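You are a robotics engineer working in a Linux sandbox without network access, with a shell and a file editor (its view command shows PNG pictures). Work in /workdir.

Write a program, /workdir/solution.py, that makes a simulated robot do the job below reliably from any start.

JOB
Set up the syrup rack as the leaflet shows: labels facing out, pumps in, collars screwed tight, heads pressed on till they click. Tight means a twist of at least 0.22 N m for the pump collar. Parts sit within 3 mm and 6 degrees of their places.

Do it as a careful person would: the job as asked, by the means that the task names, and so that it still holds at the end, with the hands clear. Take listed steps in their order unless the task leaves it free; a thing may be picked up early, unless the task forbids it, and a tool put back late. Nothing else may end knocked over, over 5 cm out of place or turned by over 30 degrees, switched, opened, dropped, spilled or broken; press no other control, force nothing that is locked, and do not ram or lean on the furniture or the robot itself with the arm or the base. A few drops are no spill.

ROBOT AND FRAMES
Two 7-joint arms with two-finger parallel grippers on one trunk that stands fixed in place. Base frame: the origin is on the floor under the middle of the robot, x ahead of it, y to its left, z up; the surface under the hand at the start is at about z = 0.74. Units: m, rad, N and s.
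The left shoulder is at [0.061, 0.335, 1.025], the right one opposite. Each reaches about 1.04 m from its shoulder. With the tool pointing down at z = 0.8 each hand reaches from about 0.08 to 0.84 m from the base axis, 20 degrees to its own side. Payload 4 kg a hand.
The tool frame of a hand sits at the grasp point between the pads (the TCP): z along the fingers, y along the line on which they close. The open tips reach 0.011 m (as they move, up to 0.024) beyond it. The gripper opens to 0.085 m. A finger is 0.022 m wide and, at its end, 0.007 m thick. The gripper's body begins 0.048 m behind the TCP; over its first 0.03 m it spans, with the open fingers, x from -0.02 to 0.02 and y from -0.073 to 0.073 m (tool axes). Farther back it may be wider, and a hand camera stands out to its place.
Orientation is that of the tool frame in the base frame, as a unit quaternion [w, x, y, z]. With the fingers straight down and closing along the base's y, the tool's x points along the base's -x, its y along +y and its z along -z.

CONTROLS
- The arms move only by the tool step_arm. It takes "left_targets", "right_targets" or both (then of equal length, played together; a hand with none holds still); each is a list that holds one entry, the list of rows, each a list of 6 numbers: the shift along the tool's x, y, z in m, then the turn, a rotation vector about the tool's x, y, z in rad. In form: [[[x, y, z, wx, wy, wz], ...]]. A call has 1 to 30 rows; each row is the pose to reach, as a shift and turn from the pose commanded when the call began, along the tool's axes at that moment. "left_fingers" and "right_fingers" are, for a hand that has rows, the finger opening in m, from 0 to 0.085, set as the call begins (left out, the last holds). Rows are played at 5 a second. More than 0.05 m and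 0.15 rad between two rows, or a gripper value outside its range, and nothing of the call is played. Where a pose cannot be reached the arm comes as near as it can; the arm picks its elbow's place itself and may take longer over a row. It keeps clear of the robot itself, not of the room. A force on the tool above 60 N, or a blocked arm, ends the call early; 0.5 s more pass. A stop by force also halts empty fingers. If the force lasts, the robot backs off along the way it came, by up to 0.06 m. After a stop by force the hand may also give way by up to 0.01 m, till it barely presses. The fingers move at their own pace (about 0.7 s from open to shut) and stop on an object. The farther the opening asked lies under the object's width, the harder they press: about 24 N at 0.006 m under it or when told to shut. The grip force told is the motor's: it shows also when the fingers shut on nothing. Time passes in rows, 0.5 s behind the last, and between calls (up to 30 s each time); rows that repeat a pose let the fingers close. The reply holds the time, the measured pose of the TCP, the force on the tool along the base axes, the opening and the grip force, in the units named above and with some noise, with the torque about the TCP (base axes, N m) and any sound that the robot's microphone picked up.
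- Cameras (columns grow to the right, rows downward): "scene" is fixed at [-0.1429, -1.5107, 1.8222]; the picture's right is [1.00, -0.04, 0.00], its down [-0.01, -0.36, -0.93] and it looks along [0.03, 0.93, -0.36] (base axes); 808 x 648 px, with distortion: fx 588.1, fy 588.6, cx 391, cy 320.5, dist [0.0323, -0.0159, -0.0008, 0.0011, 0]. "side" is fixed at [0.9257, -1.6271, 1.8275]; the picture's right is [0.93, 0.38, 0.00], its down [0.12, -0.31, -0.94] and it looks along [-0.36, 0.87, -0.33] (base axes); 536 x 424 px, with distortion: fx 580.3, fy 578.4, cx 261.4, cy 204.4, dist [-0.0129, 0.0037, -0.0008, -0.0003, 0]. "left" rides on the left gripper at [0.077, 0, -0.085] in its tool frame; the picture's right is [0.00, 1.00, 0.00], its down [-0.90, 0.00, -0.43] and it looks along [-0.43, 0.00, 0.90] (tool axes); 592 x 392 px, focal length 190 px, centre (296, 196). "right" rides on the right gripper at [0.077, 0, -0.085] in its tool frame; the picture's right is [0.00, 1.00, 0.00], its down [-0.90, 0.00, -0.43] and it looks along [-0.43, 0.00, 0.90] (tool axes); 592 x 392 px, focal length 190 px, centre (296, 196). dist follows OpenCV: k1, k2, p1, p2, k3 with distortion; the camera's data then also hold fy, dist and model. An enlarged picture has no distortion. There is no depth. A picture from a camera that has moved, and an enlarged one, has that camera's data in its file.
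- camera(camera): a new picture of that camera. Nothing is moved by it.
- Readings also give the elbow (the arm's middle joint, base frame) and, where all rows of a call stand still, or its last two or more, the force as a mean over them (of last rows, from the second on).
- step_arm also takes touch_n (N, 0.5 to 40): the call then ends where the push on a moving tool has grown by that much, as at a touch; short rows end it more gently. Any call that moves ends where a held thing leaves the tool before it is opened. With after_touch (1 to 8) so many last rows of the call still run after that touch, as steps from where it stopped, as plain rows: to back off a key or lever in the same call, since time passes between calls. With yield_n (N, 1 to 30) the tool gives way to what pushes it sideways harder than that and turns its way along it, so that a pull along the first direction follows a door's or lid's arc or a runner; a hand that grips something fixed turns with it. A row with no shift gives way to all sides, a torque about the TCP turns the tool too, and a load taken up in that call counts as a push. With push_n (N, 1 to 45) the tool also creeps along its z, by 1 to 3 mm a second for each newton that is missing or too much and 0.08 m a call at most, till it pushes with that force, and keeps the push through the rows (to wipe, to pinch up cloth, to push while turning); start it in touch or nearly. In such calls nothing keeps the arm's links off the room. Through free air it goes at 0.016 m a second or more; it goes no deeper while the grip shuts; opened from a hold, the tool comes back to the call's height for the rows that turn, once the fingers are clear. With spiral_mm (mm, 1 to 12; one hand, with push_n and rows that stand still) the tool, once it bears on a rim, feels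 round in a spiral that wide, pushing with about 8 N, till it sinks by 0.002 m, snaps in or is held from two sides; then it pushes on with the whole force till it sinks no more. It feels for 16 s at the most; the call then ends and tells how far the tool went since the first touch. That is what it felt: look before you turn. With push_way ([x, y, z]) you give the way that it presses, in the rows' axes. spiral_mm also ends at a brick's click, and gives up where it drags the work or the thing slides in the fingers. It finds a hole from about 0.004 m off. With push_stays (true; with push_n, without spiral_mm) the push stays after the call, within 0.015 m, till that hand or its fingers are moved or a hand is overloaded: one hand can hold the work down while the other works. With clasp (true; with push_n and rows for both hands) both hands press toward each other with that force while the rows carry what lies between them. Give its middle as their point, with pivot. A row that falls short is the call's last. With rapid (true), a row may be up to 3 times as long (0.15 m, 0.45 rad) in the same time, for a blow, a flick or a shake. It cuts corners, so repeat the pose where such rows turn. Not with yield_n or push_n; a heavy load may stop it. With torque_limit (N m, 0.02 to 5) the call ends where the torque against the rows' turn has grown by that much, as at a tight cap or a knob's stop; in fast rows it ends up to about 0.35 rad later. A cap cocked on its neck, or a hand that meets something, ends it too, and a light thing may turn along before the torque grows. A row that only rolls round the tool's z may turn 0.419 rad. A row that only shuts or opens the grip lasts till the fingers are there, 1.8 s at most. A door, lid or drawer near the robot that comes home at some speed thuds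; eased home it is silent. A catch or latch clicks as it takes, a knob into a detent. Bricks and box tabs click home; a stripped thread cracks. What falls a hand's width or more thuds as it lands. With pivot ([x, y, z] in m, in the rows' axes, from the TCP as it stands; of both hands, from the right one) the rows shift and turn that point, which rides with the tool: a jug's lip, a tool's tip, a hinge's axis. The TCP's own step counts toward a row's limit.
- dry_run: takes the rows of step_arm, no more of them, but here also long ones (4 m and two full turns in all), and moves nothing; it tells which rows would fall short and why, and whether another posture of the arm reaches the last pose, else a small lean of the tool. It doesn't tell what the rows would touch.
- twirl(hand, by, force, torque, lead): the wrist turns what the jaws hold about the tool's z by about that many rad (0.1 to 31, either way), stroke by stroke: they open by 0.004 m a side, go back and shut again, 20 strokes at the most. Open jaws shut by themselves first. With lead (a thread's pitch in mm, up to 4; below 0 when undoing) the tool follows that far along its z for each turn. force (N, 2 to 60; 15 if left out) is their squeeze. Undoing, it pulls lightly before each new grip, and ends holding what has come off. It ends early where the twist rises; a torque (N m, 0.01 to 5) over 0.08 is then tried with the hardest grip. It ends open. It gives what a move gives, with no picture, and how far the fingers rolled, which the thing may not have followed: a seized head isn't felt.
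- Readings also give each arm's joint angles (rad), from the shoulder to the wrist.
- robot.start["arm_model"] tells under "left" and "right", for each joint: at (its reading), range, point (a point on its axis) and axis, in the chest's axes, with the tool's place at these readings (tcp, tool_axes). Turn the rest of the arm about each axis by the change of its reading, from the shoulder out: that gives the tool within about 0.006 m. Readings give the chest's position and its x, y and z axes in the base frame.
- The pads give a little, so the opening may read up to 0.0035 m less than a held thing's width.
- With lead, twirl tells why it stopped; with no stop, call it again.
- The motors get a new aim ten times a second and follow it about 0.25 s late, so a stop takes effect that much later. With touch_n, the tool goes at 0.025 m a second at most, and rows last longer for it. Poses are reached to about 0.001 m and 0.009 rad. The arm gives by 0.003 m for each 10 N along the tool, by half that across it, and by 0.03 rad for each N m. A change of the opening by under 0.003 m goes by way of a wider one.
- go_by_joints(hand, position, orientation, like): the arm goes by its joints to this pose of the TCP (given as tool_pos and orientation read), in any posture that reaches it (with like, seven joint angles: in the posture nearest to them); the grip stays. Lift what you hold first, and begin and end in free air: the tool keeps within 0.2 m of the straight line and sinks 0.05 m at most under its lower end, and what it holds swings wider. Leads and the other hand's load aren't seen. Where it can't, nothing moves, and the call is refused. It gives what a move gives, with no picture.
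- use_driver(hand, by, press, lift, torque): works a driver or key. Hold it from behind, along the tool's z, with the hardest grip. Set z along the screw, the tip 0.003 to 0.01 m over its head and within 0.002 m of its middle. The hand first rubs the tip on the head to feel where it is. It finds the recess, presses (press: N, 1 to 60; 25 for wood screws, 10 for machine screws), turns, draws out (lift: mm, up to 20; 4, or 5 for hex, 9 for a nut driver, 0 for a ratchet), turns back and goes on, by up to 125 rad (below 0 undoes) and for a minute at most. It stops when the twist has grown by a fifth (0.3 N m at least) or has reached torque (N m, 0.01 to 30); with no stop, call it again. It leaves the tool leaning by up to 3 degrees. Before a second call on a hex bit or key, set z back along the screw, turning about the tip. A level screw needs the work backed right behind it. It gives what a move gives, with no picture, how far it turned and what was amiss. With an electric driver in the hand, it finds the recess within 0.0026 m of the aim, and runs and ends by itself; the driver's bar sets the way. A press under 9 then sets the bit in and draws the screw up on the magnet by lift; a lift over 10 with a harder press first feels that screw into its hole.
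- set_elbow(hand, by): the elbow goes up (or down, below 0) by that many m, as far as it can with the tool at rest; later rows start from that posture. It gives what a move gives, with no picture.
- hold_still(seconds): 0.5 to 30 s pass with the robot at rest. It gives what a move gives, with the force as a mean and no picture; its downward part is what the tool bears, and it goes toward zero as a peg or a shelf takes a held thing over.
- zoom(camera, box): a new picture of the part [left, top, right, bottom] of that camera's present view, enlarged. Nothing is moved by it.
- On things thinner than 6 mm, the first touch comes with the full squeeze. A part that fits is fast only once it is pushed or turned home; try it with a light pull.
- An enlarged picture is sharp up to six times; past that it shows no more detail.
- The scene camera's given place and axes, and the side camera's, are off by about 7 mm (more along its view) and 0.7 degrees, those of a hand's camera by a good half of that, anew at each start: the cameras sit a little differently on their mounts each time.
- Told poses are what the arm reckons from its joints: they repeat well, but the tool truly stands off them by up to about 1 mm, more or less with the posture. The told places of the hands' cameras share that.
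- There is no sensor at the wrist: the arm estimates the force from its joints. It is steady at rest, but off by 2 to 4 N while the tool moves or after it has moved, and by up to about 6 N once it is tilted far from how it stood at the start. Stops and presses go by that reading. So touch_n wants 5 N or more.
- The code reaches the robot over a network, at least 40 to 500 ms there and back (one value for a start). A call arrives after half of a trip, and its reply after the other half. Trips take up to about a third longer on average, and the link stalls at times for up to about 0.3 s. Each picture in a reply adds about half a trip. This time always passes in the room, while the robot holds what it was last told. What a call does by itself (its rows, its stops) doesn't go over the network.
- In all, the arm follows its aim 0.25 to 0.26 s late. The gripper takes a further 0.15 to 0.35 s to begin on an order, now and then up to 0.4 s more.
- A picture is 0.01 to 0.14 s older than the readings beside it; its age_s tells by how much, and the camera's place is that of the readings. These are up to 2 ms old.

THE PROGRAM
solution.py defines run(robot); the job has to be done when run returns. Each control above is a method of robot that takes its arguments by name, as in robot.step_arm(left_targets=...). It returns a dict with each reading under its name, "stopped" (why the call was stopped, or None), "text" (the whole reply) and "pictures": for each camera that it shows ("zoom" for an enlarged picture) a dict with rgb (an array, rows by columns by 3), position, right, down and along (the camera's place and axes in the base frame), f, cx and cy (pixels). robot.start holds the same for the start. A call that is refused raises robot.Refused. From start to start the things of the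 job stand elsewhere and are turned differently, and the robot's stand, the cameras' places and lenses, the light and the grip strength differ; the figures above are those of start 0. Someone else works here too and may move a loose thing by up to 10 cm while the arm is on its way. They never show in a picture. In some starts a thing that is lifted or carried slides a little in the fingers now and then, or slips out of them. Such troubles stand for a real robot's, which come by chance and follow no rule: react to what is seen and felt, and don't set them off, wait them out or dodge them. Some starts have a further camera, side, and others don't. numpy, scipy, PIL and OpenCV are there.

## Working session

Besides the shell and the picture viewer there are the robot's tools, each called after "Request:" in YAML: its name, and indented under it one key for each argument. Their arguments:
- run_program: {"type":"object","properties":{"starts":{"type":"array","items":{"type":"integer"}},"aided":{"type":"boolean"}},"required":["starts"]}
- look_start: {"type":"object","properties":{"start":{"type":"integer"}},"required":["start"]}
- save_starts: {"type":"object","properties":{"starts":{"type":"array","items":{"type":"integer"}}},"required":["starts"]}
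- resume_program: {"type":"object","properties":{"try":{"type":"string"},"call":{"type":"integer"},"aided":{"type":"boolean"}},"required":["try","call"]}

Start 0 reads:
clock: 0.0
left_tool_pos: [0.441, 0.4457, 1.116]
left_orientation: [0.0, 0.0, 1.0, 0.0]
left_ft_force: [0.0, 0.0, 0.0]
left_torque: [0.0, 0.0, 0.0]
left_finger_gap: 0.0853
left_grasp_force: 0.0
left_joint angles: [0.271, 0.227, 0.745, 1.424, -0.154, 1.55, -2.676]
left_elbow: [0.1569, 0.3099, 1.4339]
right_tool_pos: [0.3744, -0.0342, 1.1438]
right_orientation: [0.0, -0.001, 1.0, 0.0]
right_ft_force: [0.0, 0.0, 0.0]
right_torque: [0.0, 0.0, 0.0]
right_finger_gap: 0.0853
right_grasp_force: 0.0
right_joint angles: [0.745, 0.284, -0.01, 1.206, 0.002, 1.649, 2.388]
right_elbow: [0.1511, -0.254, 1.4291]
chest position: [0.0001, 0.0001, 1.0248]
chest axes: [[1.0, 0.0, 0.0], [0.0, 1.0, 0.0], [0.0, 0.0, 1.0]]
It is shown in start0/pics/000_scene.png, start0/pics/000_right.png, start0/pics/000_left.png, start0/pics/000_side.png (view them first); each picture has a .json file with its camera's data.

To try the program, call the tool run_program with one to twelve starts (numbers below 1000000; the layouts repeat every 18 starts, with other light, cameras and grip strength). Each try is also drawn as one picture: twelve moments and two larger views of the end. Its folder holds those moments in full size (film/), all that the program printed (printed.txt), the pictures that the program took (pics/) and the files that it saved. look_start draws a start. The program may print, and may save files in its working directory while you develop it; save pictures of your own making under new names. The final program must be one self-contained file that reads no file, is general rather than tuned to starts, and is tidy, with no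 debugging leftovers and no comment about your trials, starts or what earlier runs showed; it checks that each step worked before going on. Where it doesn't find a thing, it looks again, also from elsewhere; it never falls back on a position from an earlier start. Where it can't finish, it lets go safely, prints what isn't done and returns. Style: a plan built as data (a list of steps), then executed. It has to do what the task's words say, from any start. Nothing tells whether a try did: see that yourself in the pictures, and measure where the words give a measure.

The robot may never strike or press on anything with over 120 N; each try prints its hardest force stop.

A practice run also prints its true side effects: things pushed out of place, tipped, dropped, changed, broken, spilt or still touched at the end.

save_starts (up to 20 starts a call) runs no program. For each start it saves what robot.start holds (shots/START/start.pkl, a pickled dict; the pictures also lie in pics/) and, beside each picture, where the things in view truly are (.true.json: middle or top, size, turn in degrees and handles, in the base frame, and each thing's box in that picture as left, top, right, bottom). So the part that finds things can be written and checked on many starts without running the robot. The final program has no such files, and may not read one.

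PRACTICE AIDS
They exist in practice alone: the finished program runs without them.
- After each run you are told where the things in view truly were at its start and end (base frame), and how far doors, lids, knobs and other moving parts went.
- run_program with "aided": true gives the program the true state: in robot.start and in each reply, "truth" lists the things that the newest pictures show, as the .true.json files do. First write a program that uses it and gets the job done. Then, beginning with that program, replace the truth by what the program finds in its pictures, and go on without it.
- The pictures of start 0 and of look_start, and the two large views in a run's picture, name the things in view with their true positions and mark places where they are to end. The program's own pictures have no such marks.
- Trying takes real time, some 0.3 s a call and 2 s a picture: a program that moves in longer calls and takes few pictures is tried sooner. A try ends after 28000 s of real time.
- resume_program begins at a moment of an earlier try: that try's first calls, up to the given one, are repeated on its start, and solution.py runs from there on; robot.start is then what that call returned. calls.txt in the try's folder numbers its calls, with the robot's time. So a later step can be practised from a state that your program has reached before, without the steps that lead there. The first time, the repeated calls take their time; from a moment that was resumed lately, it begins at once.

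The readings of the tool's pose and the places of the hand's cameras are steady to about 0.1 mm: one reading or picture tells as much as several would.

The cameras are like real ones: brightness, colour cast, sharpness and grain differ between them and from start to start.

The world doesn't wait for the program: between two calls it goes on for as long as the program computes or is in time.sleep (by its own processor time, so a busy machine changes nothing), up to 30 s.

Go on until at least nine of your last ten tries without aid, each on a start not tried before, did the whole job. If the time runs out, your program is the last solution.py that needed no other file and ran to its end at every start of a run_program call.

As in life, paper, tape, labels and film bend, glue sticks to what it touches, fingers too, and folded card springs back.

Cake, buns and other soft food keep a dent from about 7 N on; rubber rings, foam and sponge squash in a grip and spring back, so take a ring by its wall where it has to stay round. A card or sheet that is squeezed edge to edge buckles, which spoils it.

```bash
cd /workdir && ls -laR . | head -60 && cat start0/pics/*.json && nproc && free -g && python3 -c "import cv2, scipy, numpy; print(cv2.__version__, scipy.__version__, numpy.__version__)"
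```

```text
.:
total 16
drwxr-xr-x  4 agent agent 4096 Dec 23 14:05 .
drwxr-xr-x 22 root  root  4096 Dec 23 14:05 ..
drwxr-xr-x  2 agent agent 4096 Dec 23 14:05 pics
drwxr-xr-x  3 agent agent 4096 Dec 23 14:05 start0

./pics:
total 8
drwxr-xr-x 2 agent agent 4096 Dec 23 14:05 .
drwxr-xr-x 4 agent agent 4096 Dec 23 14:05 ..

./start0:
total 12
drwxr-xr-x 3 agent agent 4096 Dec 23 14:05 .
drwxr-xr-x 4 agent agent 4096 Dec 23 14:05 ..
drwxr-xr-x 2 agent agent 4096 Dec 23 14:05 pics

./start0/pics:
total 1756
drwxr-xr-x 2 agent agent   4096 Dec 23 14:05 .
drwxr-xr-x 3 agent agent   4096 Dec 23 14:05 ..
-rw-r--r-- 1 agent agent    195 Jan  1  1970 000_left.json
-rw-r--r-- 1 agent agent 319949 Jan  1  1970 000_left.png
-rw-r--r-- 1 agent agent    197 Jan  1  1970 000_right.json
-rw-r--r-- 1 agent agent 323398 Jan  1  1970 000_right.png
-rw-r--r-- 1 agent agent    279 Jan  1  1970 000_scene.json
-rw-r--r-- 1 agent agent 790509 Jan  1  1970 000_scene.png
-rw-r--r-- 1 agent agent    277 Jan  1  1970 000_side.json
-rw-r--r-- 1 agent agent 332160 Jan  1  1970 000_side.png
{"position": [0.3644, 0.4456, 1.2009], "right": [0.0001, 1.0, -0.002], "down": [0.9024, 0.0009, 0.4309], "along": [0.4309, -0.0018, -0.9024], "f": 189.6, "cx": 296.0, "cy": 196.0, "age_s": 0.055}{"position": [0.2973, -0.0347, 1.2283], "right": [-0.001, 1.0, -0.0015], "down": [0.9024, 0.0016, 0.4308], "along": [0.4308, -0.0009, -0.9024], "f": 189.6, "cx": 296.0, "cy": 196.0, "age_s": 0.041}{"position": [-0.1429, -1.5107, 1.8222], "right": [0.9994, -0.0351, 0.0], "down": [-0.0126, -0.3586, -0.9334], "along": [0.0328, 0.9329, -0.3588], "f": 588.1, "cx": 391.0, "cy": 320.5, "fy": 588.6, "dist": [0.0323, -0.0159, -0.0008, 0.0011, 0], "model": "radial", "age_s": 0.056}{"position": [0.9257, -1.6271, 1.8275], "right": [0.9262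, 0.377, 0.0], "down": [0.1247, -0.3065, -0.9437], "along": [-0.3557, 0.8741, -0.3309], "f": 580.3, "cx": 261.4, "cy": 204.4, "fy": 578.4, "dist": [-0.0129, 0.0037, -0.0008, -0.0003, 0], "model": "radial", "age_s": 0.025}2
               total        used        free      shared  buff/cache   available
Mem:               3           0           3           0           0           3
Swap:              0           0           0
4.12.0 1.16.1 2.3.5
```

View /workdir/start0/pics/000_scene.png

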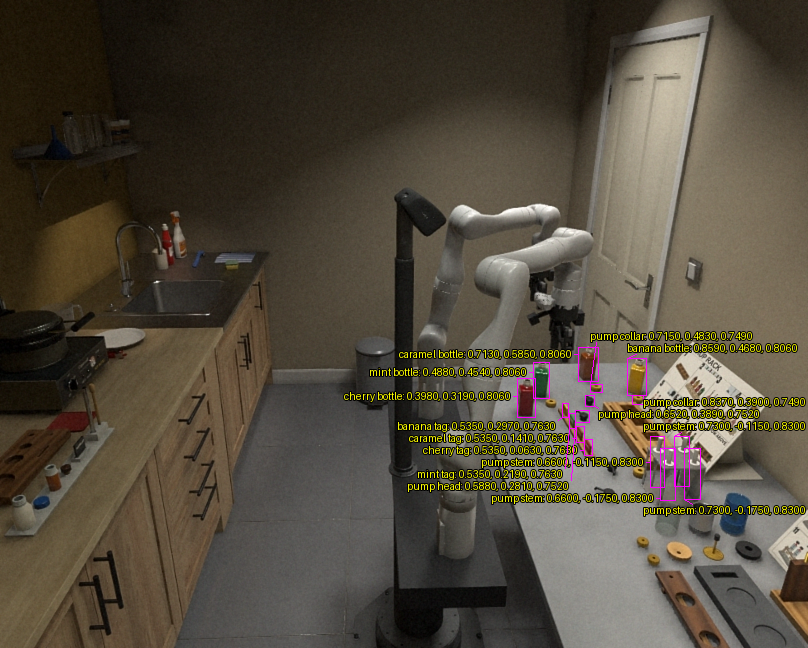

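View /workdir/start0/pics/000_right.png

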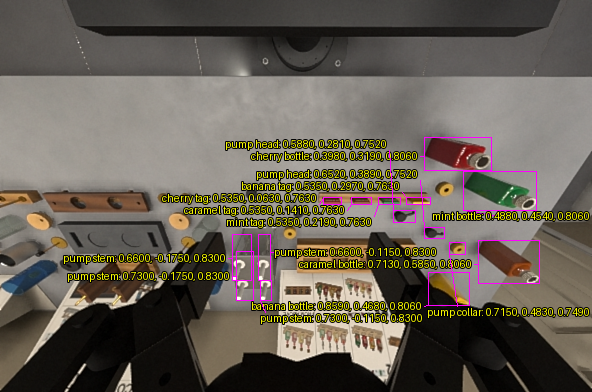

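View /workdir/start0/pics/000_left.png

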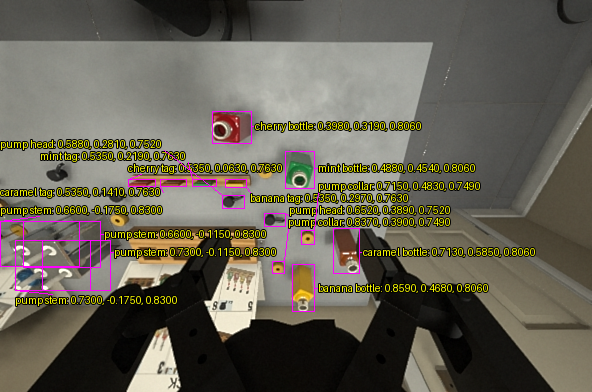

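View /workdir/start0/pics/000_side.png

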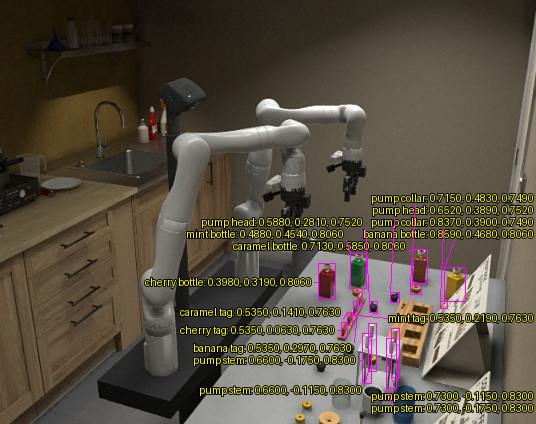

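Request:
save_starts:
  starts: [0,1,2,3,4,5,6,7,8,9,10,11,12,13,14,15,16,17]

```text
shots/0: start.pkl, pics/000_scene.true.json, pics/000_right.true.json, pics/000_left.true.json, pics/000_side.true.json
shots/1: start.pkl, pics/000_scene.true.json, pics/000_right.true.json, pics/000_left.true.json, pics/000_side.true.json
shots/2: start.pkl, pics/000_scene.true.json, pics/000_right.true.json, pics/000_left.true.json, pics/000_side.true.json
shots/3: start.pkl, pics/000_scene.true.json, pics/000_right.true.json, pics/000_left.true.json, pics/000_side.true.json
shots/4: start.pkl, pics/000_scene.true.json, pics/000_right.true.json, pics/000_left.true.json, pics/000_side.true.json
shots/5: start.pkl, pics/000_scene.true.json, pics/000_right.true.json, pics/000_left.true.json, pics/000_side.true.json
shots/6: start.pkl, pics/000_scene.true.json, pics/000_right.true.json, pics/000_left.true.json, pics/000_side.true.json
shots/7: start.pkl, pics/000_scene.true.json, pics/000_right.true.json, pics/000_left.true.json, pics/000_side.true.json
shots/8: start.pkl, pics/000_scene.true.json, pics/000_right.true.json, pics/000_left.true.json, pics/000_side.true.json
shots/9: start.pkl, pics/000_scene.true.json, pics/000_right.true.json, pics/000_left.true.json, pics/000_side.true.json
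shots/10: start.pkl, pics/000_scene.true.json, pics/000_right.true.json, pics/000_left.true.json, pics/000_side.true.json
shots/11: start.pkl, pics/000_scene.true.json, pics/000_right.true.json, pics/000_left.true.json, pics/000_side.true.json
shots/12: start.pkl, pics/000_scene.true.json, pics/000_right.true.json, pics/000_left.true.json, pics/000_side.true.json
shots/13: start.pkl, pics/000_scene.true.json, pics/000_right.true.json, pics/000_left.true.json, pics/000_side.true.json
shots/14: start.pkl, pics/000_scene.true.json, pics/000_right.true.json, pics/000_left.true.json, pics/000_side.true.json
shots/15: start.pkl, pics/000_scene.true.json, pics/000_right.true.json, pics/000_left.true.json, pics/000_side.true.json
shots/16: start.pkl, pics/000_scene.true.json, pics/000_right.true.json, pics/000_left.true.json, pics/000_side.true.json
shots/17: start.pkl, pics/000_scene.true.json, pics/000_right.true.json, pics/000_left.true.json, pics/000_side.true.json
```

```bash
cd /workdir && ls shots/0 shots/0/pics && cat shots/0/pics/000_left.true.json && python3 -c "
import pickle
d=pickle.load(open('shots/0/start.pkl','rb'))
for k,v in d.items():
    if k!='pictures': print(k,':',v)
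for k,v in d['pictures'].items():
    print(k,{a:(b.shape if a=='rgb' else b) for a,b in v.items()})
"
```

```text
shots/0:
pics
start.pkl

shots/0/pics:
000_left.json
000_left.png
000_left.true.json
000_right.json
000_right.png
000_right.true.json
000_scene.json
000_scene.png
000_scene.true.json
000_side.json
000_side.png
000_side.true.json
{"time_s": 0.0, "things": [{"name": "caramel bottle", "centre": [0.713, 0.585, 0.806], "size": [0.05, 0.05, 0.133], "yaw": -175.0, "tilt": 0, "foot_top_z": [0.74, 0.873], "box": [333, 228, 359, 273]}, {"name": "pump stem", "centre": [0.66, -0.115, 0.83], "size": [0.028, 0.028, 0.165], "yaw": -90.0, "tilt": 0, "foot_top_z": [0.748, 0.913], "box": [23, 221, 100, 267]}, {"name": "caramel tag", "centre": [0.535, 0.141, 0.763], "size": [0.044, 0.006, 0.038], "yaw": -90.0, "tilt": 0, "foot_top_z": [0.744, 0.782], "box": [160, 179, 186, 186]}, {"name": "banana bottle", "centre": [0.859, 0.468, 0.806], "size": [0.05, 0.05, 0.133], "yaw": 149.0, "tilt": 0, "foot_top_z": [0.74, 0.873], "box": [292, 264, 314, 311]}, {"name": "pump stem", "centre": [0.66, -0.175, 0.83], "size": [0.028, 0.028, 0.165], "yaw": -90.0, "tilt": 0, "foot_top_z": [0.748, 0.913], "box": [0, 221, 79, 266]}, {"name": "banana tag", "centre": [0.535, 0.297, 0.763], "size": [0.044, 0.006, 0.038], "yaw": -90.0, "tilt": 0, "foot_top_z": [0.744, 0.782], "box": [225, 179, 246, 187]}, {"name": "cherry bottle", "centre": [0.398, 0.319, 0.806], "size": [0.05, 0.05, 0.133], "yaw": -97.0, "tilt": 0, "foot_top_z": [0.74, 0.873], "box": [212, 111, 251, 143]}, {"name": "pump stem", "centre": [0.73, -0.115, 0.83], "size": [0.028, 0.028, 0.165], "yaw": -90.0, "tilt": 0, "foot_top_z": [0.748, 0.913], "box": [42, 240, 110, 290]}, {"name": "cherry tag", "centre": [0.535, 0.063, 0.763], "size":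 [0.044, 0.006, 0.038], "yaw": -90.0, "tilt": 0, "foot_top_z": [0.744, 0.782], "box": [128, 179, 155, 186]}, {"name": "mint bottle", "centre": [0.488, 0.454, 0.806], "size": [0.05, 0.05, 0.133], "yaw": 166.0, "tilt": 0, "foot_top_z": [0.74, 0.873], "box": [285, 151, 314, 188]}, {"name": "pump stem", "centre": [0.73, -0.175, 0.83], "size": [0.028, 0.028, 0.165], "yaw": -90.0, "tilt": 0, "foot_top_z": [0.748, 0.913], "box": [15, 240, 90, 290]}, {"name": "mint tag", "centre": [0.535, 0.219, 0.763], "size": [0.044, 0.006, 0.038], "yaw": -90.0, "tilt": 0, "foot_top_z": [0.744, 0.782], "box": [192, 179, 216, 186]}, {"name": "pump collar", "centre": [0.837, 0.39, 0.749], "size": [0.038, 0.038, 0.018], "yaw": -109.0, "tilt": 0, "foot_top_z": [0.74, 0.758], "box": [272, 261, 284, 273]}, {"name": "pump head", "centre": [0.652, 0.389, 0.752], "size": [0.03, 0.058, 0.024], "yaw": 173.0, "tilt": 0, "foot_top_z": [0.74, 0.764], "box": [264, 213, 285, 226]}, {"name": "pump collar", "centre": [0.715, 0.483, 0.749], "size": [0.038, 0.038, 0.018], "yaw": 175.0, "tilt": 0, "foot_top_z": [0.74, 0.758], "box": [301, 230, 314, 244]}, {"name": "pump head", "centre": [0.588, 0.281, 0.752], "size": [0.03, 0.058, 0.024], "yaw": -160.0, "tilt": 0, "foot_top_z": [0.74, 0.764], "box": [222, 195, 244, 208]}]}stopped : None
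text : clock: 0.0
left_tool_pos: [0.441, 0.4457, 1.116]
left_orientation: [0.0, 0.0, 1.0, 0.0]
left_ft_force: [0.0, 0.0, 0.0]
left_torque: [0.0, 0.0, 0.0]
left_finger_gap: 0.0853
left_grasp_force: 0.0
left_joint angles: [0.271, 0.227, 0.745, 1.424, -0.154, 1.55, -2.676]
left_elbow: [0.1569, 0.3099, 1.4339]
right_tool_pos: [0.3744, -0.0342, 1.1438]
right_orientation: [0.0, -0.001, 1.0, 0.0]
right_ft_force: [0.0, 0.0, 0.0]
right_torque: [0.0, 0.0, 0.0]
right_finger_gap: 0.0853
right_grasp_force: 0.0
right_joint angles: [0.745, 0.284, -0.01, 1.206, 0.002, 1.649, 2.388]
right_elbow: [0.1511, -0.254, 1.4291]
chest position: [0.0001, 0.0001, 1.0248]
chest axes: [[1.0, 0.0, 0.0], [0.0, 1.0, 0.0], [0.0, 0.0, 1.0]]
clock : 0.0
left_tool_pos : [0.441, 0.4457, 1.116]
left_orientation : [0.0, 0.0, 1.0, 0.0]
left_ft_force : [0.0, 0.0, 0.0]
left_torque : [0.0, 0.0, 0.0]
left_finger_gap : 0.0853
left_grasp_force : 0.0
left_joint angles : [0.271, 0.227, 0.745, 1.424, -0.154, 1.55, -2.676]
left_elbow : [0.1569, 0.3099, 1.4339]
right_tool_pos : [0.3744, -0.0342, 1.1438]
right_orientation : [0.0, -0.001, 1.0, 0.0]
right_ft_force : [0.0, 0.0, 0.0]
right_torque : [0.0, 0.0, 0.0]
right_finger_gap : 0.0853
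right_grasp_force : 0.0
right_joint angles : [0.745, 0.284, -0.01, 1.206, 0.002, 1.649, 2.388]
right_elbow : [0.1511, -0.254, 1.4291]
chest position : [0.0001, 0.0001, 1.0248]
chest axes : [[1.0, 0.0, 0.0], [0.0, 1.0, 0.0], [0.0, 0.0, 1.0]]
arm_model : {'left': {'at': [0.27, 0.22707, 0.74578, 1.42471, -0.15359, 1.54915, -2.67524], 'range': [[-3.05433, 3.05433], [-2.19911, 2.19911], [-3.05433, 3.05433], [0.03491, 2.53073], [-3.05433, 3.05433], [-2.04204, 2.04204], [-3.05433, 3.05433]], 'point': [[0.06, 0.33, -0.1284], [0.0614, 0.3352, 0.0], [0.1088, 0.3287, 0.205], [0.1573, 0.3104, 0.409], [0.3462, 0.3984, 0.4035], [0.4409, 0.4459, 0.4011], [0.441, 0.4457, 0.2337]], 'axis': [[0.0, 0.0, -1.0], [0.2667, 0.9638, 0.0], [0.217, -0.0601, 0.9743], [-0.4412, 0.8843, 0.1528], [0.8931, 0.4494, -0.0219], [-0.4495, 0.8933, -0.0002], [0.0, -0.0003, -1.0]], 'slides': [False, False, False, False, False, False, False], 'tcp': [0.441, 0.4456, 0.0916], 'tool_axes': [[-1.0, 0.0002, 0.0], [0.0002, 1.0, -0.0003], [0.0, -0.0003, -1.0]]}, 'right': {'at': [0.74491, 0.28536, -0.01012, 1.20672, 0.00262, 1.64934, 2.38831], 'range': [[-3.05433, 3.05433], [-2.19911, 2.19911], [-3.05433, 3.05433], [0.03491, 2.53073], [-3.05433, 3.05433], [-2.04204, 2.04204], [-3.05433, 3.05433]], 'point': [[0.06, -0.33, -0.1284], [0.0636, -0.334, 0.0], [0.1115, -0.2985, 0.2019], [0.1507, -0.2537, 0.4038], [0.2977, -0.1068, 0.4202], [0.3746, -0.0343, 0.4285], [0.3744, -0.0341, 0.261]], 'axis': [[0.0, 0.0, 1.0], [-0.6779, 0.7351, 0.0], [-0.2069, -0.1908, -0.9596], [-0.685, 0.7285, 0.0028], [-0.7265, -0.6827, -0.0786], [-0.6848, 0.7287, 0.0002], [0.0001, -0.0002, 1.0]], 'slides': [False, False, False, False, False, False, False], 'tcp': [0.3744, -0.0341, 0.119], 'tool_axes': [[-1.0, -0.001, 0.0001], [-0.001, 1.0, 0.0002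], [-0.0001, 0.0002, -1.0]]}}
scene {'position': array([-0.1429, -1.5107,  1.8222]), 'right': array([ 0.9994, -0.0351,  0.    ]), 'down': array([-0.0126, -0.3586, -0.9334]), 'along': array([ 0.0328,  0.9329, -0.3588]), 'f': 588.1, 'cx': 391.0, 'cy': 320.5, 'fy': 588.6, 'dist': array([ 0.0323, -0.0159, -0.0008,  0.0011,  0.    ]), 'model': 'radial', 'age_s': 0.056, 'rgb': (648, 808, 3)}
right {'position': array([ 0.2973, -0.0347,  1.2283]), 'right': array([-0.001 ,  1.    , -0.0015]), 'down': array([0.9024, 0.0016, 0.4308]), 'along': array([ 4.308e-01, -9.000e-04, -9.024e-01]), 'f': 189.6, 'cx': 296.0, 'cy': 196.0, 'age_s': 0.041, 'rgb': (392, 592, 3)}
left {'position': array([0.3644, 0.4456, 1.2009]), 'right': array([ 1.e-04,  1.e+00, -2.e-03]), 'down': array([9.024e-01, 9.000e-04, 4.309e-01]), 'along': array([ 0.4309, -0.0018, -0.9024]), 'f': 189.6, 'cx': 296.0, 'cy': 196.0, 'age_s': 0.055, 'rgb': (392, 592, 3)}
side {'position': array([ 0.9257, -1.6271,  1.8275]), 'right': array([0.9262, 0.377 , 0.    ]), 'down': array([ 0.1247, -0.3065, -0.9437]), 'along': array([-0.3557,  0.8741, -0.3309]), 'f': 580.3, 'cx': 261.4, 'cy': 204.4, 'fy': 578.4, 'dist': array([-0.0129,  0.0037, -0.0008, -0.0003,  0.    ]), 'model': 'radial', 'age_s': 0.025, 'rgb': (424, 536, 3)}
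```

```bash
cd /workdir && cat > dump.py <<'E'
import json,glob,pickle,sys
for s in range(18):
    T={}
    for f in glob.glob(f'shots/{s}/pics/*.true.json'):
        for t in json.load(open(f))['things']:
            T[(t['name'],tuple(t.get('centre',t.get('top',[]))))]=t
    d=pickle.load(open(f'shots/{s}/start.pkl','rb'))
    print('==',s,d['left_tool_pos'],d['right_tool_pos'],d['chest position'],list(d['pictures']))
    for k in sorted(T):
        t=T[k]; print('  ',t['name'],t.get('centre'),t['size'],t['yaw'],t['tilt'],{a:b for a,b in t.items() if a not in('name','centre','size','yaw','tilt','box','foot_top_z')} or '')
E
python3 dump.py > all.txt; head -90 all.txt; grep == all.txt; awk '{print $1,$2}' all.txt | grep -v == | sort | uniq -c
```

```text
== 0 [0.441, 0.4457, 1.116] [0.3744, -0.0342, 1.1438] [0.0001, 0.0001, 1.0248] ['scene', 'right', 'left', 'side']
   banana bottle [0.859, 0.468, 0.806] [0.05, 0.05, 0.133] 149.0 0 
   banana tag [0.535, 0.297, 0.763] [0.044, 0.006, 0.038] -90.0 0 
   caramel bottle [0.713, 0.585, 0.806] [0.05, 0.05, 0.133] -175.0 0 
   caramel tag [0.535, 0.141, 0.763] [0.044, 0.006, 0.038] -90.0 0 
   cherry bottle [0.398, 0.319, 0.806] [0.05, 0.05, 0.133] -97.0 0 
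   cherry tag [0.535, 0.063, 0.763] [0.044, 0.006, 0.038] -90.0 0 
   mint bottle [0.488, 0.454, 0.806] [0.05, 0.05, 0.133] 166.0 0 
   mint tag [0.535, 0.219, 0.763] [0.044, 0.006, 0.038] -90.0 0 
   pump collar [0.715, 0.483, 0.749] [0.038, 0.038, 0.018] 175.0 0 
   pump collar [0.837, 0.39, 0.749] [0.038, 0.038, 0.018] -109.0 0 
   pump head [0.588, 0.281, 0.752] [0.03, 0.058, 0.024] -160.0 0 
   pump head [0.652, 0.389, 0.752] [0.03, 0.058, 0.024] 173.0 0 
   pump stem [0.66, -0.175, 0.83] [0.028, 0.028, 0.165] -90.0 0 
   pump stem [0.66, -0.115, 0.83] [0.028, 0.028, 0.165] -90.0 0 
   pump stem [0.73, -0.175, 0.83] [0.028, 0.028, 0.165] -90.0 0 
   pump stem [0.73, -0.115, 0.83] [0.028, 0.028, 0.165] -90.0 0 
== 1 [0.4109, 0.2064, 1.1342] [0.4183, -0.1897, 1.0801] [-0.0001, -0.0, 1.0249] ['scene', 'right', 'left', 'side']
   banana bottle [0.553, 0.454, 0.806] [0.05, 0.05, 0.133] -39.0 0 
   banana tag [0.535, 0.197, 0.763] [0.044, 0.006, 0.038] -90.0 0 
   caramel bottle [0.698, 0.345, 0.806] [0.05, 0.05, 0.133] 13.0 0 
   caramel tag [0.535, 0.041, 0.763] [0.044, 0.006, 0.038] -90.0 0 
   cherry bottle [0.695, 0.442, 0.806] [0.05, 0.05, 0.133] -47.0 0 
   cherry tag [0.535, -0.037, 0.763] [0.044, 0.006, 0.038] -90.0 0 
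   mint bottle [0.444, 0.083, 0.806] [0.05, 0.05, 0.133] -165.0 0 
   mint tag [0.535, 0.119, 0.763] [0.044, 0.006, 0.038] -90.0 0 
   pump collar [0.58, 0.28, 0.749] [0.038, 0.038, 0.018] 102.0 0 
   pump collar [0.592, -0.092, 0.749] [0.038, 0.038, 0.018] 173.0 0 
   pump head [0.598, 0.149, 0.752] [0.03, 0.058, 0.024] -179.0 0 
   pump head [0.843, -0.291, 0.752] [0.03, 0.058, 0.024] 154.0 0 
   pump stem [0.66, -0.275, 0.83] [0.028, 0.028, 0.165] -90.0 0 
   pump stem [0.66, -0.215, 0.83] [0.028, 0.028, 0.165] -90.0 0 
   pump stem [0.73, -0.275, 0.83] [0.028, 0.028, 0.165] -90.0 0 
   pump stem [0.73, -0.215, 0.83] [0.028, 0.028, 0.165] -90.0 0 
== 2 [0.4854, 0.2444, 1.0545] [0.4331, -0.1552, 1.1062] [-0.0001, 0.0, 1.0247] ['scene', 'right', 'left', 'side']
   banana bottle [0.743, 0.46, 0.806] [0.05, 0.05, 0.133] -10.0 0 
   banana tag [0.485, 0.147, 0.763] [0.044, 0.006, 0.038] -90.0 0 
   caramel bottle [0.401, 0.189, 0.806] [0.05, 0.05, 0.133] -82.0 0 
   caramel tag [0.485, -0.009, 0.763] [0.044, 0.006, 0.038] -90.0 0 
   cherry bottle [0.829, 0.316, 0.806] [0.05, 0.05, 0.133] 94.0 0 
   cherry tag [0.485, -0.087, 0.763] [0.044, 0.006, 0.038] -90.0 0 
   mint bottle [0.385, 0.33, 0.806] [0.05, 0.05, 0.133] -18.0 0 
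   mint tag [0.485, 0.069, 0.763] [0.044, 0.006, 0.038] -90.0 0 
   pump collar [0.552, 0.163, 0.749] [0.038, 0.038, 0.018] 119.0 0 
   pump collar [0.714, 0.322, 0.749] [0.038, 0.038, 0.018] -171.0 0 
   pump head [0.554, -0.115, 0.752] [0.03, 0.058, 0.024] -33.0 0 
   pump head [0.587, -0.032, 0.752] [0.03, 0.058, 0.024] 147.0 0 
   pump stem [0.61, -0.325, 0.83] [0.028, 0.028, 0.165] -90.0 0 
   pump stem [0.61, -0.265, 0.83] [0.028, 0.028, 0.165] -90.0 0 
   pump stem [0.68, -0.325, 0.83] [0.028, 0.028, 0.165] -90.0 0 
   pump stem [0.68, -0.265, 0.83] [0.028, 0.028, 0.165] -90.0 0 
== 3 [0.4491, 0.3058, 1.0729] [0.4515, -0.0873, 1.0659] [-0.0001, 0.0001, 1.0246] ['scene', 'right', 'left', 'side']
   banana bottle [0.954, 0.352, 0.806] [0.05, 0.05, 0.133] -61.0 0 
   banana tag [0.535, 0.197, 0.763] [0.044, 0.006, 0.038] -90.0 0 
   caramel bottle [0.598, 0.271, 0.806] [0.05, 0.05, 0.133] -148.0 0 
   caramel tag [0.535, 0.041, 0.763] [0.044, 0.006, 0.038] -90.0 0 
   cherry bottle [0.717, 0.461, 0.806] [0.05, 0.05, 0.133] 126.0 0 
   cherry tag [0.535, -0.037, 0.763] [0.044, 0.006, 0.038] -90.0 0 
   mint bottle [0.649, 0.162, 0.806] [0.05, 0.05, 0.133] -111.0 0 
   mint tag [0.535, 0.119, 0.763] [0.044, 0.006, 0.038] -90.0 0 
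   pump collar [0.586, 0.384, 0.749] [0.038, 0.038, 0.018] 126.0 0 
   pump collar [0.747, 0.307, 0.749] [0.038, 0.038, 0.018] 130.0 0 
   pump head [0.445, 0.002, 0.752] [0.03, 0.058, 0.024] 176.0 0 
   pump head [0.566, -0.284, 0.752] [0.03, 0.058, 0.024] 81.0 0 
   pump stem [0.66, -0.275, 0.83] [0.028, 0.028, 0.165] -90.0 0 
   pump stem [0.66, -0.215, 0.83] [0.028, 0.028, 0.165] -90.0 0 
   pump stem [0.73, -0.275, 0.83] [0.028, 0.028, 0.165] -90.0 0 
   pump stem [0.73, -0.215, 0.83] [0.028, 0.028, 0.165] -90.0 0 
== 4 [0.4009, 0.2259, 1.1069] [0.4232, -0.1797, 1.1329] [-0.0001, 0.0001, 1.0248] ['scene', 'right', 'left', 'side']
   banana bottle [0.818, 0.261, 0.806] [0.05, 0.05, 0.133] -85.0 0 
   banana tag [0.535, 0.147, 0.763] [0.044, 0.006, 0.038] -90.0 0 
   caramel bottle [0.726, 0.345, 0.806] [0.05, 0.05, 0.133] 62.0 0 
   caramel tag [0.535, -0.009, 0.763] [0.044, 0.006, 0.038] -90.0 0 
   cherry bottle [0.496, 0.314, 0.806] [0.05, 0.05, 0.133] 156.0 0 
   cherry tag [0.535, -0.087, 0.763] [0.044, 0.006, 0.038] -90.0 0 
   mint bottle [0.466, 0.226, 0.806] [0.05, 0.05, 0.133] 102.0 0 
   mint tag [0.535, 0.069, 0.763] [0.044, 0.006, 0.038] -90.0 0 
   pump collar [0.475, -0.052, 0.749] [0.038, 0.038, 0.018] -165.0 0 
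   pump collar [0.605, 0.003, 0.749] [0.038, 0.038, 0.018] 0.0 0 
   pump head [0.582, -0.208, 0.752] [0.03, 0.058, 0.024] -76.0 0 
   pump head [0.626, -0.138, 0.752] [0.03, 0.058, 0.024] 78.0 0 
   pump stem [0.66, -0.325, 0.83] [0.028, 0.028, 0.165] -90.0 0 
   pump stem [0.66, -0.265, 0.83] [0.028, 0.028, 0.165] -90.0 0 
   pump stem [0.73, -0.325, 0.83] [0.028, 0.028, 0.165] -90.0 0 
   pump stem [0.73, -0.265, 0.83] [0.028, 0.028, 0.165] -90.0 0 
== 5 [0.4619, 0.287, 1.0907] [0.4452, -0.1179, 1.0986] [-0.0001, -0.0, 1.0248] ['scene', 'right', 'left', 'side']
   banana bottle [0.462, 0.46, 0.806] [0.05, 0.05, 0.133] -47.0 0 
   banana tag [0.485, 0.197, 0.763] [0.044, 0.006, 0.038] -90.0 0 
   caramel bottle [0.683, 0.403, 0.806] [0.05, 0.05, 0.133] 43.0 0 
   caramel tag [0.485, 0.041, 0.763] [0.044, 0.006, 0.038] -90.0 0 
== 0 [0.441, 0.4457, 1.116] [0.3744, -0.0342, 1.1438] [0.0001, 0.0001, 1.0248] ['scene', 'right', 'left', 'side']
== 1 [0.4109, 0.2064, 1.1342] [0.4183, -0.1897, 1.0801] [-0.0001, -0.0, 1.0249] ['scene', 'right', 'left', 'side']
== 2 [0.4854, 0.2444, 1.0545] [0.4331, -0.1552, 1.1062] [-0.0001, 0.0, 1.0247] ['scene', 'right', 'left', 'side']
== 3 [0.4491, 0.3058, 1.0729] [0.4515, -0.0873, 1.0659] [-0.0001, 0.0001, 1.0246] ['scene', 'right', 'left', 'side']
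== 4 [0.4009, 0.2259, 1.1069] [0.4232, -0.1797, 1.1329] [-0.0001, 0.0001, 1.0248] ['scene', 'right', 'left', 'side']
== 5 [0.4619, 0.287, 1.0907] [0.4452, -0.1179, 1.0986] [-0.0001, -0.0, 1.0248] ['scene', 'right', 'left', 'side']
== 6 [0.3985, 0.2294, 1.1213] [0.4516, -0.0842, 1.028] [-0.0001, 0.0, 1.0247] ['scene', 'right', 'left', 'side']
== 7 [0.422, 0.1843, 1.0749] [0.4212, -0.1847, 1.0804] [0.0002, -0.0001, 1.0249] ['scene', 'right', 'left', 'side']
== 8 [0.4507, 0.0915, 1.0908] [0.4087, -0.3577, 1.0879] [0.0001, -0.0002, 1.0247] ['scene', 'right', 'left', 'side']
== 9 [0.4067, 0.215, 1.1161] [0.447, -0.1069, 1.1082] [0.0001, 0.0, 1.0248] ['scene', 'right', 'left', 'side']
== 10 [0.4342, 0.1492, 1.1153] [0.3559, -0.1223, 1.1521] [-0.0, -0.0, 1.0247] ['scene', 'right', 'left', 'side']
== 11 [0.462, 0.2862, 1.054] [0.3685, -0.0741, 1.1428] [-0.0001, 0.0, 1.0246] ['scene', 'right', 'left', 'side']
== 12 [0.3909, 0.2418, 1.1525] [0.4513, -0.088, 1.1067] [-0.0, 0.0001, 1.0249] ['scene', 'right', 'left', 'side']
== 13 [0.4383, 0.1395, 1.1047] [0.4234, -0.1779, 1.0845] [0.0001, -0.0, 1.0248] ['scene', 'right', 'left', 'side']
== 14 [0.4908, 0.3206, 1.0483] [0.4433, -0.1226, 1.0985] [0.0001, -0.0001, 1.0249] ['scene', 'right', 'left', 'side']
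== 15 [0.391, 0.2417, 1.1349] [0.4529, -0.0829, 1.1177] [-0.0002, -0.0001, 1.0249] ['scene', 'right', 'left', 'side']
== 16 [0.4706, 0.2711, 1.0884] [0.4385, -0.1386, 1.1156] [-0.0001, 0.0001, 1.0248] ['scene', 'right', 'left', 'side']
== 17 [0.4719, 0.2702, 1.0669] [0.4454, -0.1149, 1.1269] [0.0001, 0.0001, 1.0249] ['scene', 'right', 'left', 'side']
     18 banana bottle
     18 banana tag
     18 caramel bottle
     18 caramel tag
     18 cherry bottle
     18 cherry tag
     18 mint bottle
     18 mint tag
     36 pump collar
     36 pump head
     72 pump stem
```

```bash
cd /workdir && mkdir -p v && python3 -c "
import cv2,numpy as np
for g in range(3):
    rows=[]
    for s in range(g*6,g*6+6,2):
        r=[]
        for t in (s,s+1):
            im=cv2.imread(f'shots/{t}/pics/000_scene.png'); im=cv2.resize(im,(808,600)); cv2.putText(im,str(t),(10,30),0,1,(0,255,255),2); r.append(im)
        rows.append(np.hstack(r))
    cv2.imwrite(f'v/sc{g}.png',np.vstack(rows))
"
```

```text
(no output)
```

View /workdir/v/sc0.png

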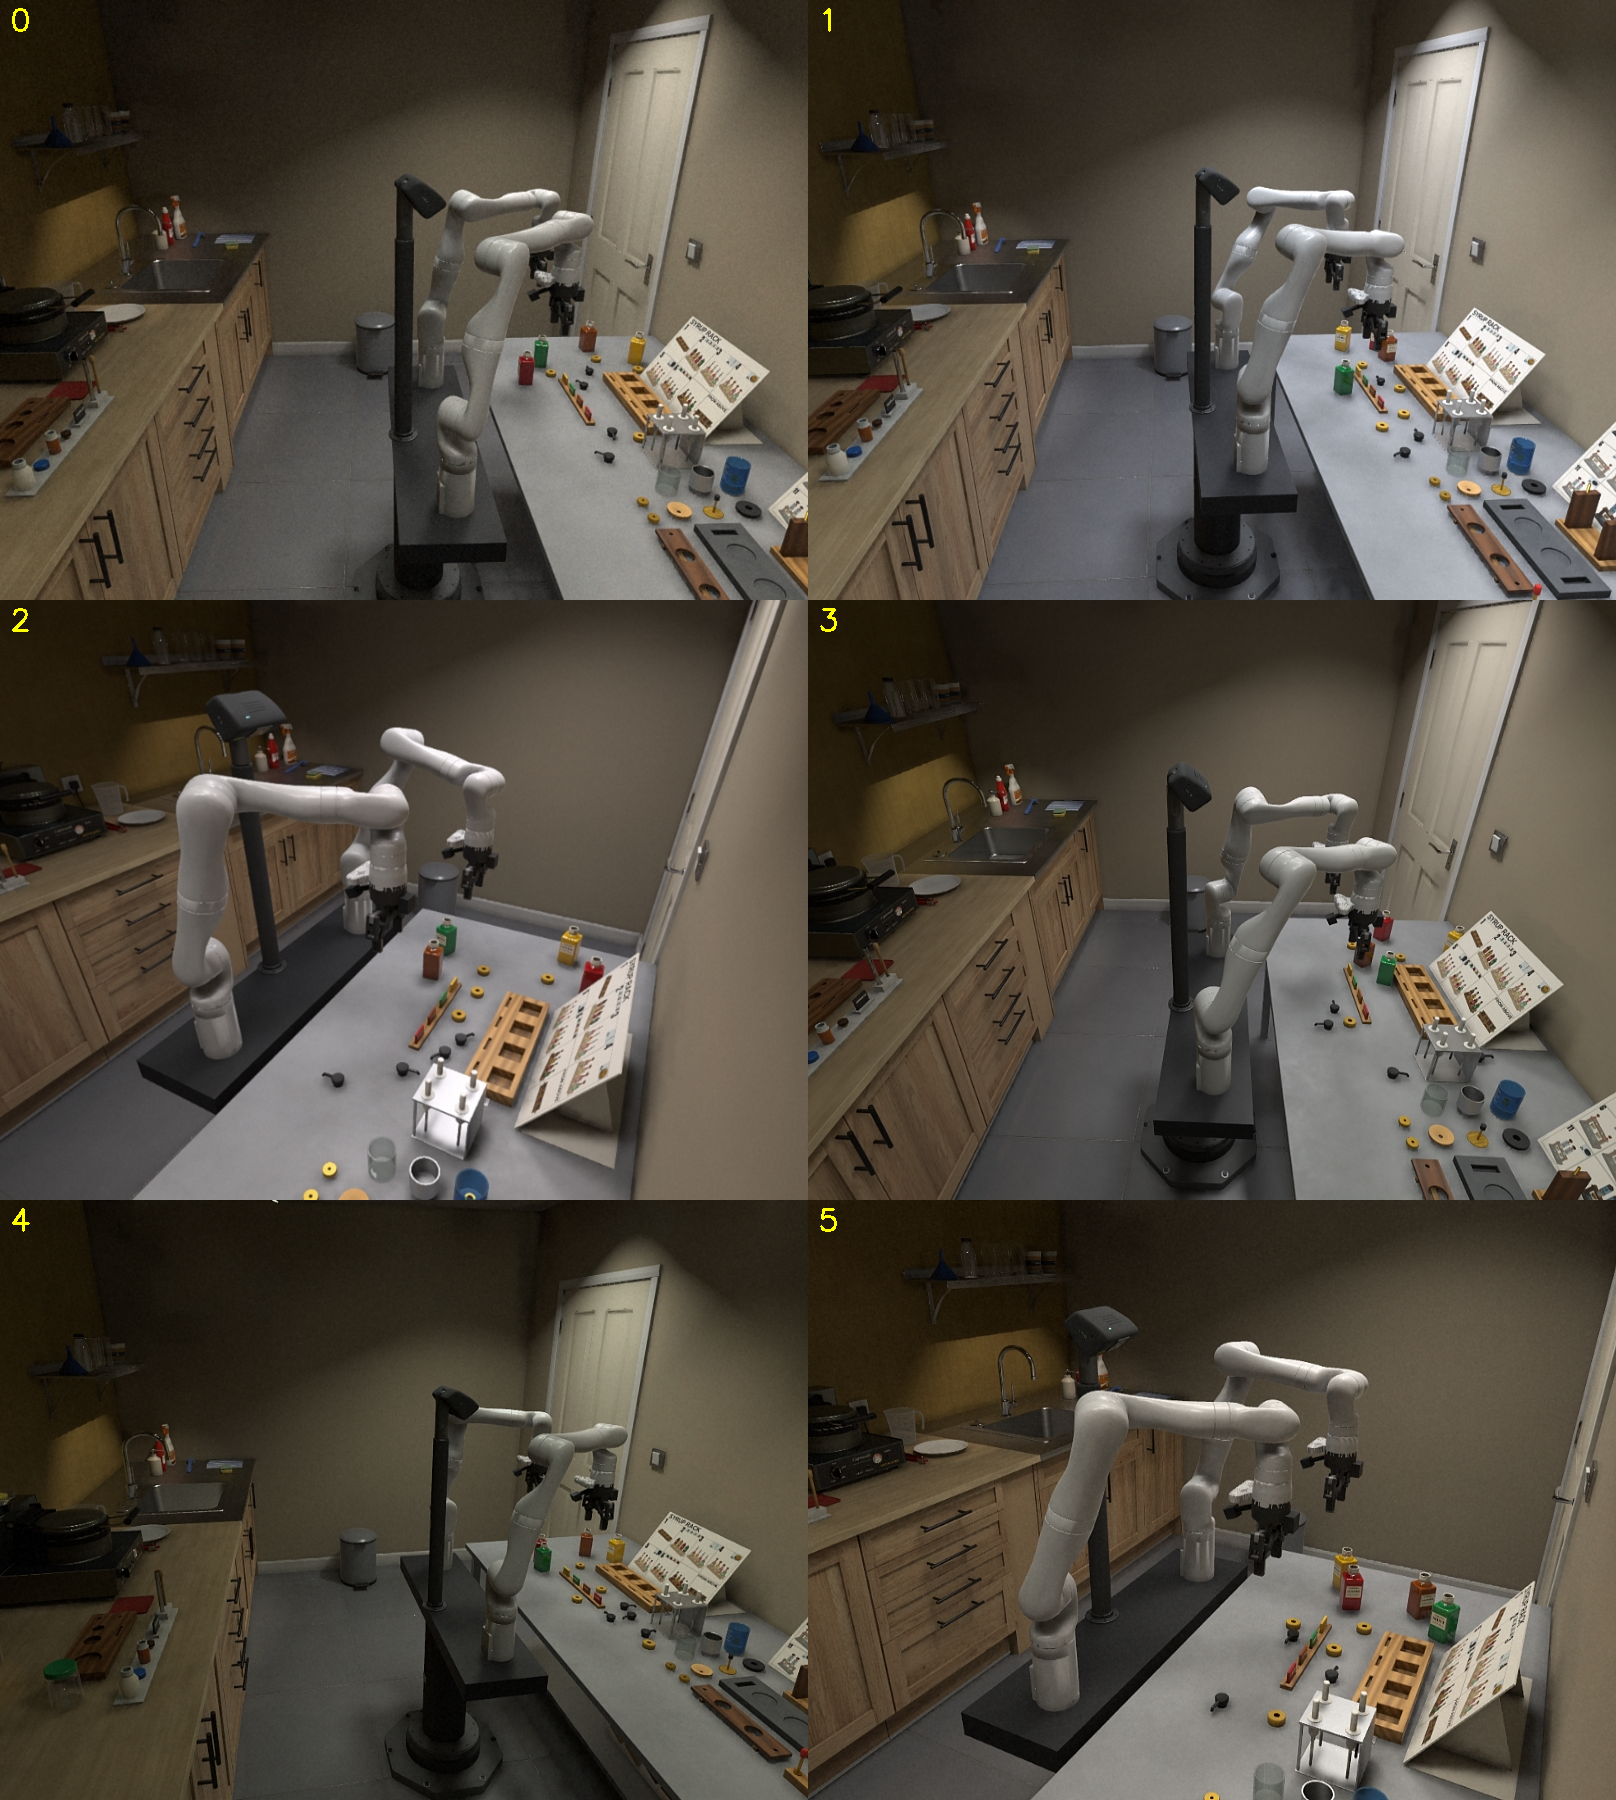

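```bash
cd /workdir && cat > base.py <<'E'
import numpy as np, cv2, pickle
from scipy.spatial.transform import Rotation as Rot
def q2R(q): return Rot.from_quat([q[1],q[2],q[3],q[0]]).as_matrix()
def R2q(R):
    q=Rot.from_matrix(R).as_quat(); return [q[3],q[0],q[1],q[2]]
DOWN=np.diag([-1.,1,-1])
def Rz(a): return Rot.from_rotvec([0,0,a]).as_matrix()
def Ry(a): return Rot.from_rotvec([0,a,0]).as_matrix()
def ori(yaw=0,pitch=0): return Rz(np.radians(yaw))@Ry(-np.radians(pitch))@DOWN
class B:
    def __init__(s,robot): s.r=robot; s.last=robot.start; s.n=0
    def pose(s,h): return np.array(s.last[h+'_tool_pos']),q2R(s.last[h+'_orientation'])
    def move(s,h,p,R=None,fingers=None,step=0.04,rstep=0.13,hold=0,**kw):
        p0,R0=s.pose(h)
        if R is None: R=R0
        d=R0.T@(np.array(p)-p0); w=Rot.from_matrix(R0.T@R).as_rotvec()
        n=int(max(1,np.ceil(np.linalg.norm(d)/step),np.ceil(np.linalg.norm(w)/rstep)))
        m=min(n,30-hold)
        rows=[list(map(float,np.r_[d,w]*(i+1)/n)) for i in range(m)]
        rows+= [rows[-1]]*hold
        a={h+'_targets':[rows]}
        if fingers is not None: a[h+'_fingers']=fingers
        s.last=s.r.step_arm(**a,**kw)
        if s.last['stopped']: print('STOP',s.last['stopped'])
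        elif m<n: return s.move(h,p,R,None,step,rstep,hold,**kw)
        return s.last
    def cam(s,c,name=None):
        r=s.r.camera(camera=c); p=r['pictures'][c]
        if name: pickle.dump(p,open(name+'.pkl','wb'))
        return p
    def zoom(s,c,box,name=None):
        r=s.r.zoom(camera=c,box=[int(b) for b in box]); p=r['pictures']['zoom']
        if name: pickle.dump(p,open(name+'.pkl','wb'))
        return p
def proj(p,X):
    d=np.array(X,float)-p['position']
    z=d@p['along']
    return np.stack([p['cx']+p['f']*(d@p['right'])/z,p['cy']+p['f']*(d@p['down'])/z],-1)
E
cat base.py > solution.py; cat >> solution.py <<'E'
def run(robot):
    b=B(robot)
    r=b.move('right',[0.72,0.18,1.08],ori(0,15))
    print(r['text']); print(list(r), list(r['pictures']))
    r=robot.camera(camera='right'); print(r['text'], list(r))
    r=robot.zoom(camera='right',box=[150,50,450,300]); print(r['text'],list(r)); print({a:(v.shape if a=='rgb' else v) for a,v in r['pictures']['zoom'].items()})
    for box in ([170,70,300,190],[290,70,420,190],[170,170,300,290],[290,170,420,290]):
        r=robot.zoom(camera='right',box=box); print(r.get('clock'),{a:(v.shape if a=='rgb' else v) for a,v in r['pictures']['zoom'].items()})
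    r=b.move('right',[0.66,0.18,0.95],ori(0,0))
    print(r['text'])
    b.zoom('right',[120,80,470,330])
    print(robot.start.get('truth'))
E
```

```text
(no output)
```

Request:
run_program:
  starts: [0]
  aided: true

```text
start 0: the program ran to its end; ended at 5 s after 9 calls; force stops 0; side effects: none; picture: runs/002_start0/film.png
truly, at the start (base frame, m): caramel bottle middle [0.713, 0.585, 0.806], turned -175.0 degrees; pump stem middle [0.66, -0.115, 0.83], turned -90.0 degrees; caramel tag middle [0.535, 0.141, 0.763], turned -90.0 degrees; banana bottle middle [0.859, 0.468, 0.806], turned 149.0 degrees; pump stem middle [0.66, -0.175, 0.83], turned -90.0 degrees; banana tag middle [0.535, 0.297, 0.763], turned -90.0 degrees; cherry bottle middle [0.398, 0.319, 0.806], turned -97.0 degrees; pump stem middle [0.73, -0.115, 0.83], turned -90.0 degrees; cherry tag middle [0.535, 0.063, 0.763], turned -90.0 degrees; mint bottle middle [0.488, 0.454, 0.806], turned 166.0 degrees; pump stem middle [0.73, -0.175, 0.83], turned -90.0 degrees; mint tag middle [0.535, 0.219, 0.763], turned -90.0 degrees; pump collar middle [0.837, 0.39, 0.749], turned -109.0 degrees; pump head middle [0.652, 0.389, 0.752], turned 173.0 degrees; pump collar middle [0.715, 0.483, 0.749], turned 175.0 degrees; pump head middle [0.588, 0.281, 0.752], turned -160.0 degrees
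truly, at the end (base frame, m): caramel bottle middle [0.713, 0.585, 0.806], turned -175.0 degrees; pump stem middle [0.66, -0.115, 0.83], turned -90.0 degrees; caramel tag middle [0.535, 0.141, 0.763], turned -90.0 degrees; banana bottle middle [0.859, 0.468, 0.806], turned 149.0 degrees; pump stem middle [0.66, -0.175, 0.83], turned -90.0 degrees; banana tag middle [0.535, 0.297, 0.763], turned -90.0 degrees; cherry bottle middle [0.398, 0.319, 0.806], turned -97.0 degrees; pump stem middle [0.73, -0.115, 0.83], turned -90.0 degrees; cherry tag middle [0.535, 0.063, 0.763], turned -90.0 degrees; mint bottle middle [0.488, 0.454, 0.806], turned 166.0 degrees; pump stem middle [0.73, -0.175, 0.83], turned -90.0 degrees; mint tag middle [0.535, 0.219, 0.763], turned -90.0 degrees; pump collar middle [0.837, 0.39, 0.749], turned -109.0 degrees; pump head middle [0.652, 0.389, 0.752], turned 173.0 degrees; pump collar middle [0.715, 0.483, 0.749], turned 175.0 degrees; pump head middle [0.588, 0.281, 0.752], turned -160.0 degrees
1 is at the shoulder); short by 0.031 m and 0.017 rad)
right joints allow a turn about the tool's z of: [5.411, -0.524]
chest position: [0.0001, 0.0001, 1.0248]
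chest axes: [[1.0, 0.0, 0.0], [0.0, 1.0, 0.0], [0.0, 0.0, 1.0]]
[{'name': 'caramel bottle', 'centre': [0.713, 0.585, 0.806], 'size': [0.05, 0.05, 0.133], 'yaw': -175.0, 'tilt': 0, 'foot_top_z': [0.74, 0.873]}, {'name': 'pump stem', 'centre': [0.66, -0.115, 0.83], 'size': [0.028, 0.028, 0.165], 'yaw': -90.0, 'tilt': 0, 'foot_top_z': [0.748, 0.913]}, {'name': 'caramel tag', 'centre': [0.535, 0.141, 0.763], 'size': [0.044, 0.006, 0.038], 'yaw': -90.0, 'tilt': 0, 'foot_top_z': [0.744, 0.782]}, {'name': 'banana bottle', 'centre': [0.859, 0.468, 0.806], 'size': [0.05, 0.05, 0.133], 'yaw': 149.0, 'tilt': 0, 'foot_top_z': [0.74, 0.873]}, {'name': 'pump stem', 'centre': [0.66, -0.175, 0.83], 'size': [0.028, 0.028, 0.165], 'yaw': -90.0, 'tilt': 0, 'foot_top_z': [0.748, 0.913]}, {'name': 'banana tag', 'centre': [0.535, 0.297, 0.763], 'size': [0.044, 0.006, 0.038], 'yaw': -90.0, 'tilt': 0, 'foot_top_z': [0.744, 0.782]}, {'name': 'cherry bottle', 'centre': [0.398, 0.319, 0.806], 'size': [0.05, 0.05, 0.133], 'yaw': -97.0, 'tilt': 0, 'foot_top_z': [0.74, 0.873]}, {'name': 'pump stem', 'centre': [0.73, -0.115, 0.83], 'size': [0.028, 0.028, 0.165], 'yaw': -90.0, 'tilt': 0, 'foot_top_z': [0.748, 0.913]}, {'name': 'cherry tag', 'centre': [0.535, 0.063, 0.763], 'size': [0.044, 0.006, 0.038], 'yaw': -90.0, 'tilt': 0, 'foot_top_z': [0.744, 0.782]}, {'name': 'mint bottle', 'centre': [0.488, 0.454, 0.806], 'size': [0.05, 0.05, 0.133], 'yaw': 166.0, 'tilt': 0, 'foot_top_z': [0.74, 0.873]}, {'name': 'pump stem', 'centre': [0.73, -0.175, 0.83], 'size': [0.028, 0.028, 0.165], 'yaw': -90.0, 'tilt': 0, 'foot_top_z': [0.748, 0.913]}, {'name': 'mint tag', 'centre': [0.535, 0.219, 0.763], 'size': [0.044, 0.006, 0.038], 'yaw': -90.0, 'tilt': 0, 'foot_top_z': [0.744, 0.782]}, {'name': 'pump collar', 'centre':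 [0.837, 0.39, 0.749], 'size': [0.038, 0.038, 0.018], 'yaw': -109.0, 'tilt': 0, 'foot_top_z': [0.74, 0.758]}, {'name': 'pump head', 'centre': [0.652, 0.389, 0.752], 'size': [0.03, 0.058, 0.024], 'yaw': 173.0, 'tilt': 0, 'foot_top_z': [0.74, 0.764]}, {'name': 'pump collar', 'centre': [0.715, 0.483, 0.749], 'size': [0.038, 0.038, 0.018], 'yaw': 175.0, 'tilt': 0, 'foot_top_z': [0.74, 0.758]}, {'name': 'pump head', 'centre': [0.588, 0.281, 0.752], 'size': [0.03, 0.058, 0.024], 'yaw': -160.0, 'tilt': 0, 'foot_top_z': [0.74, 0.764]}]
```

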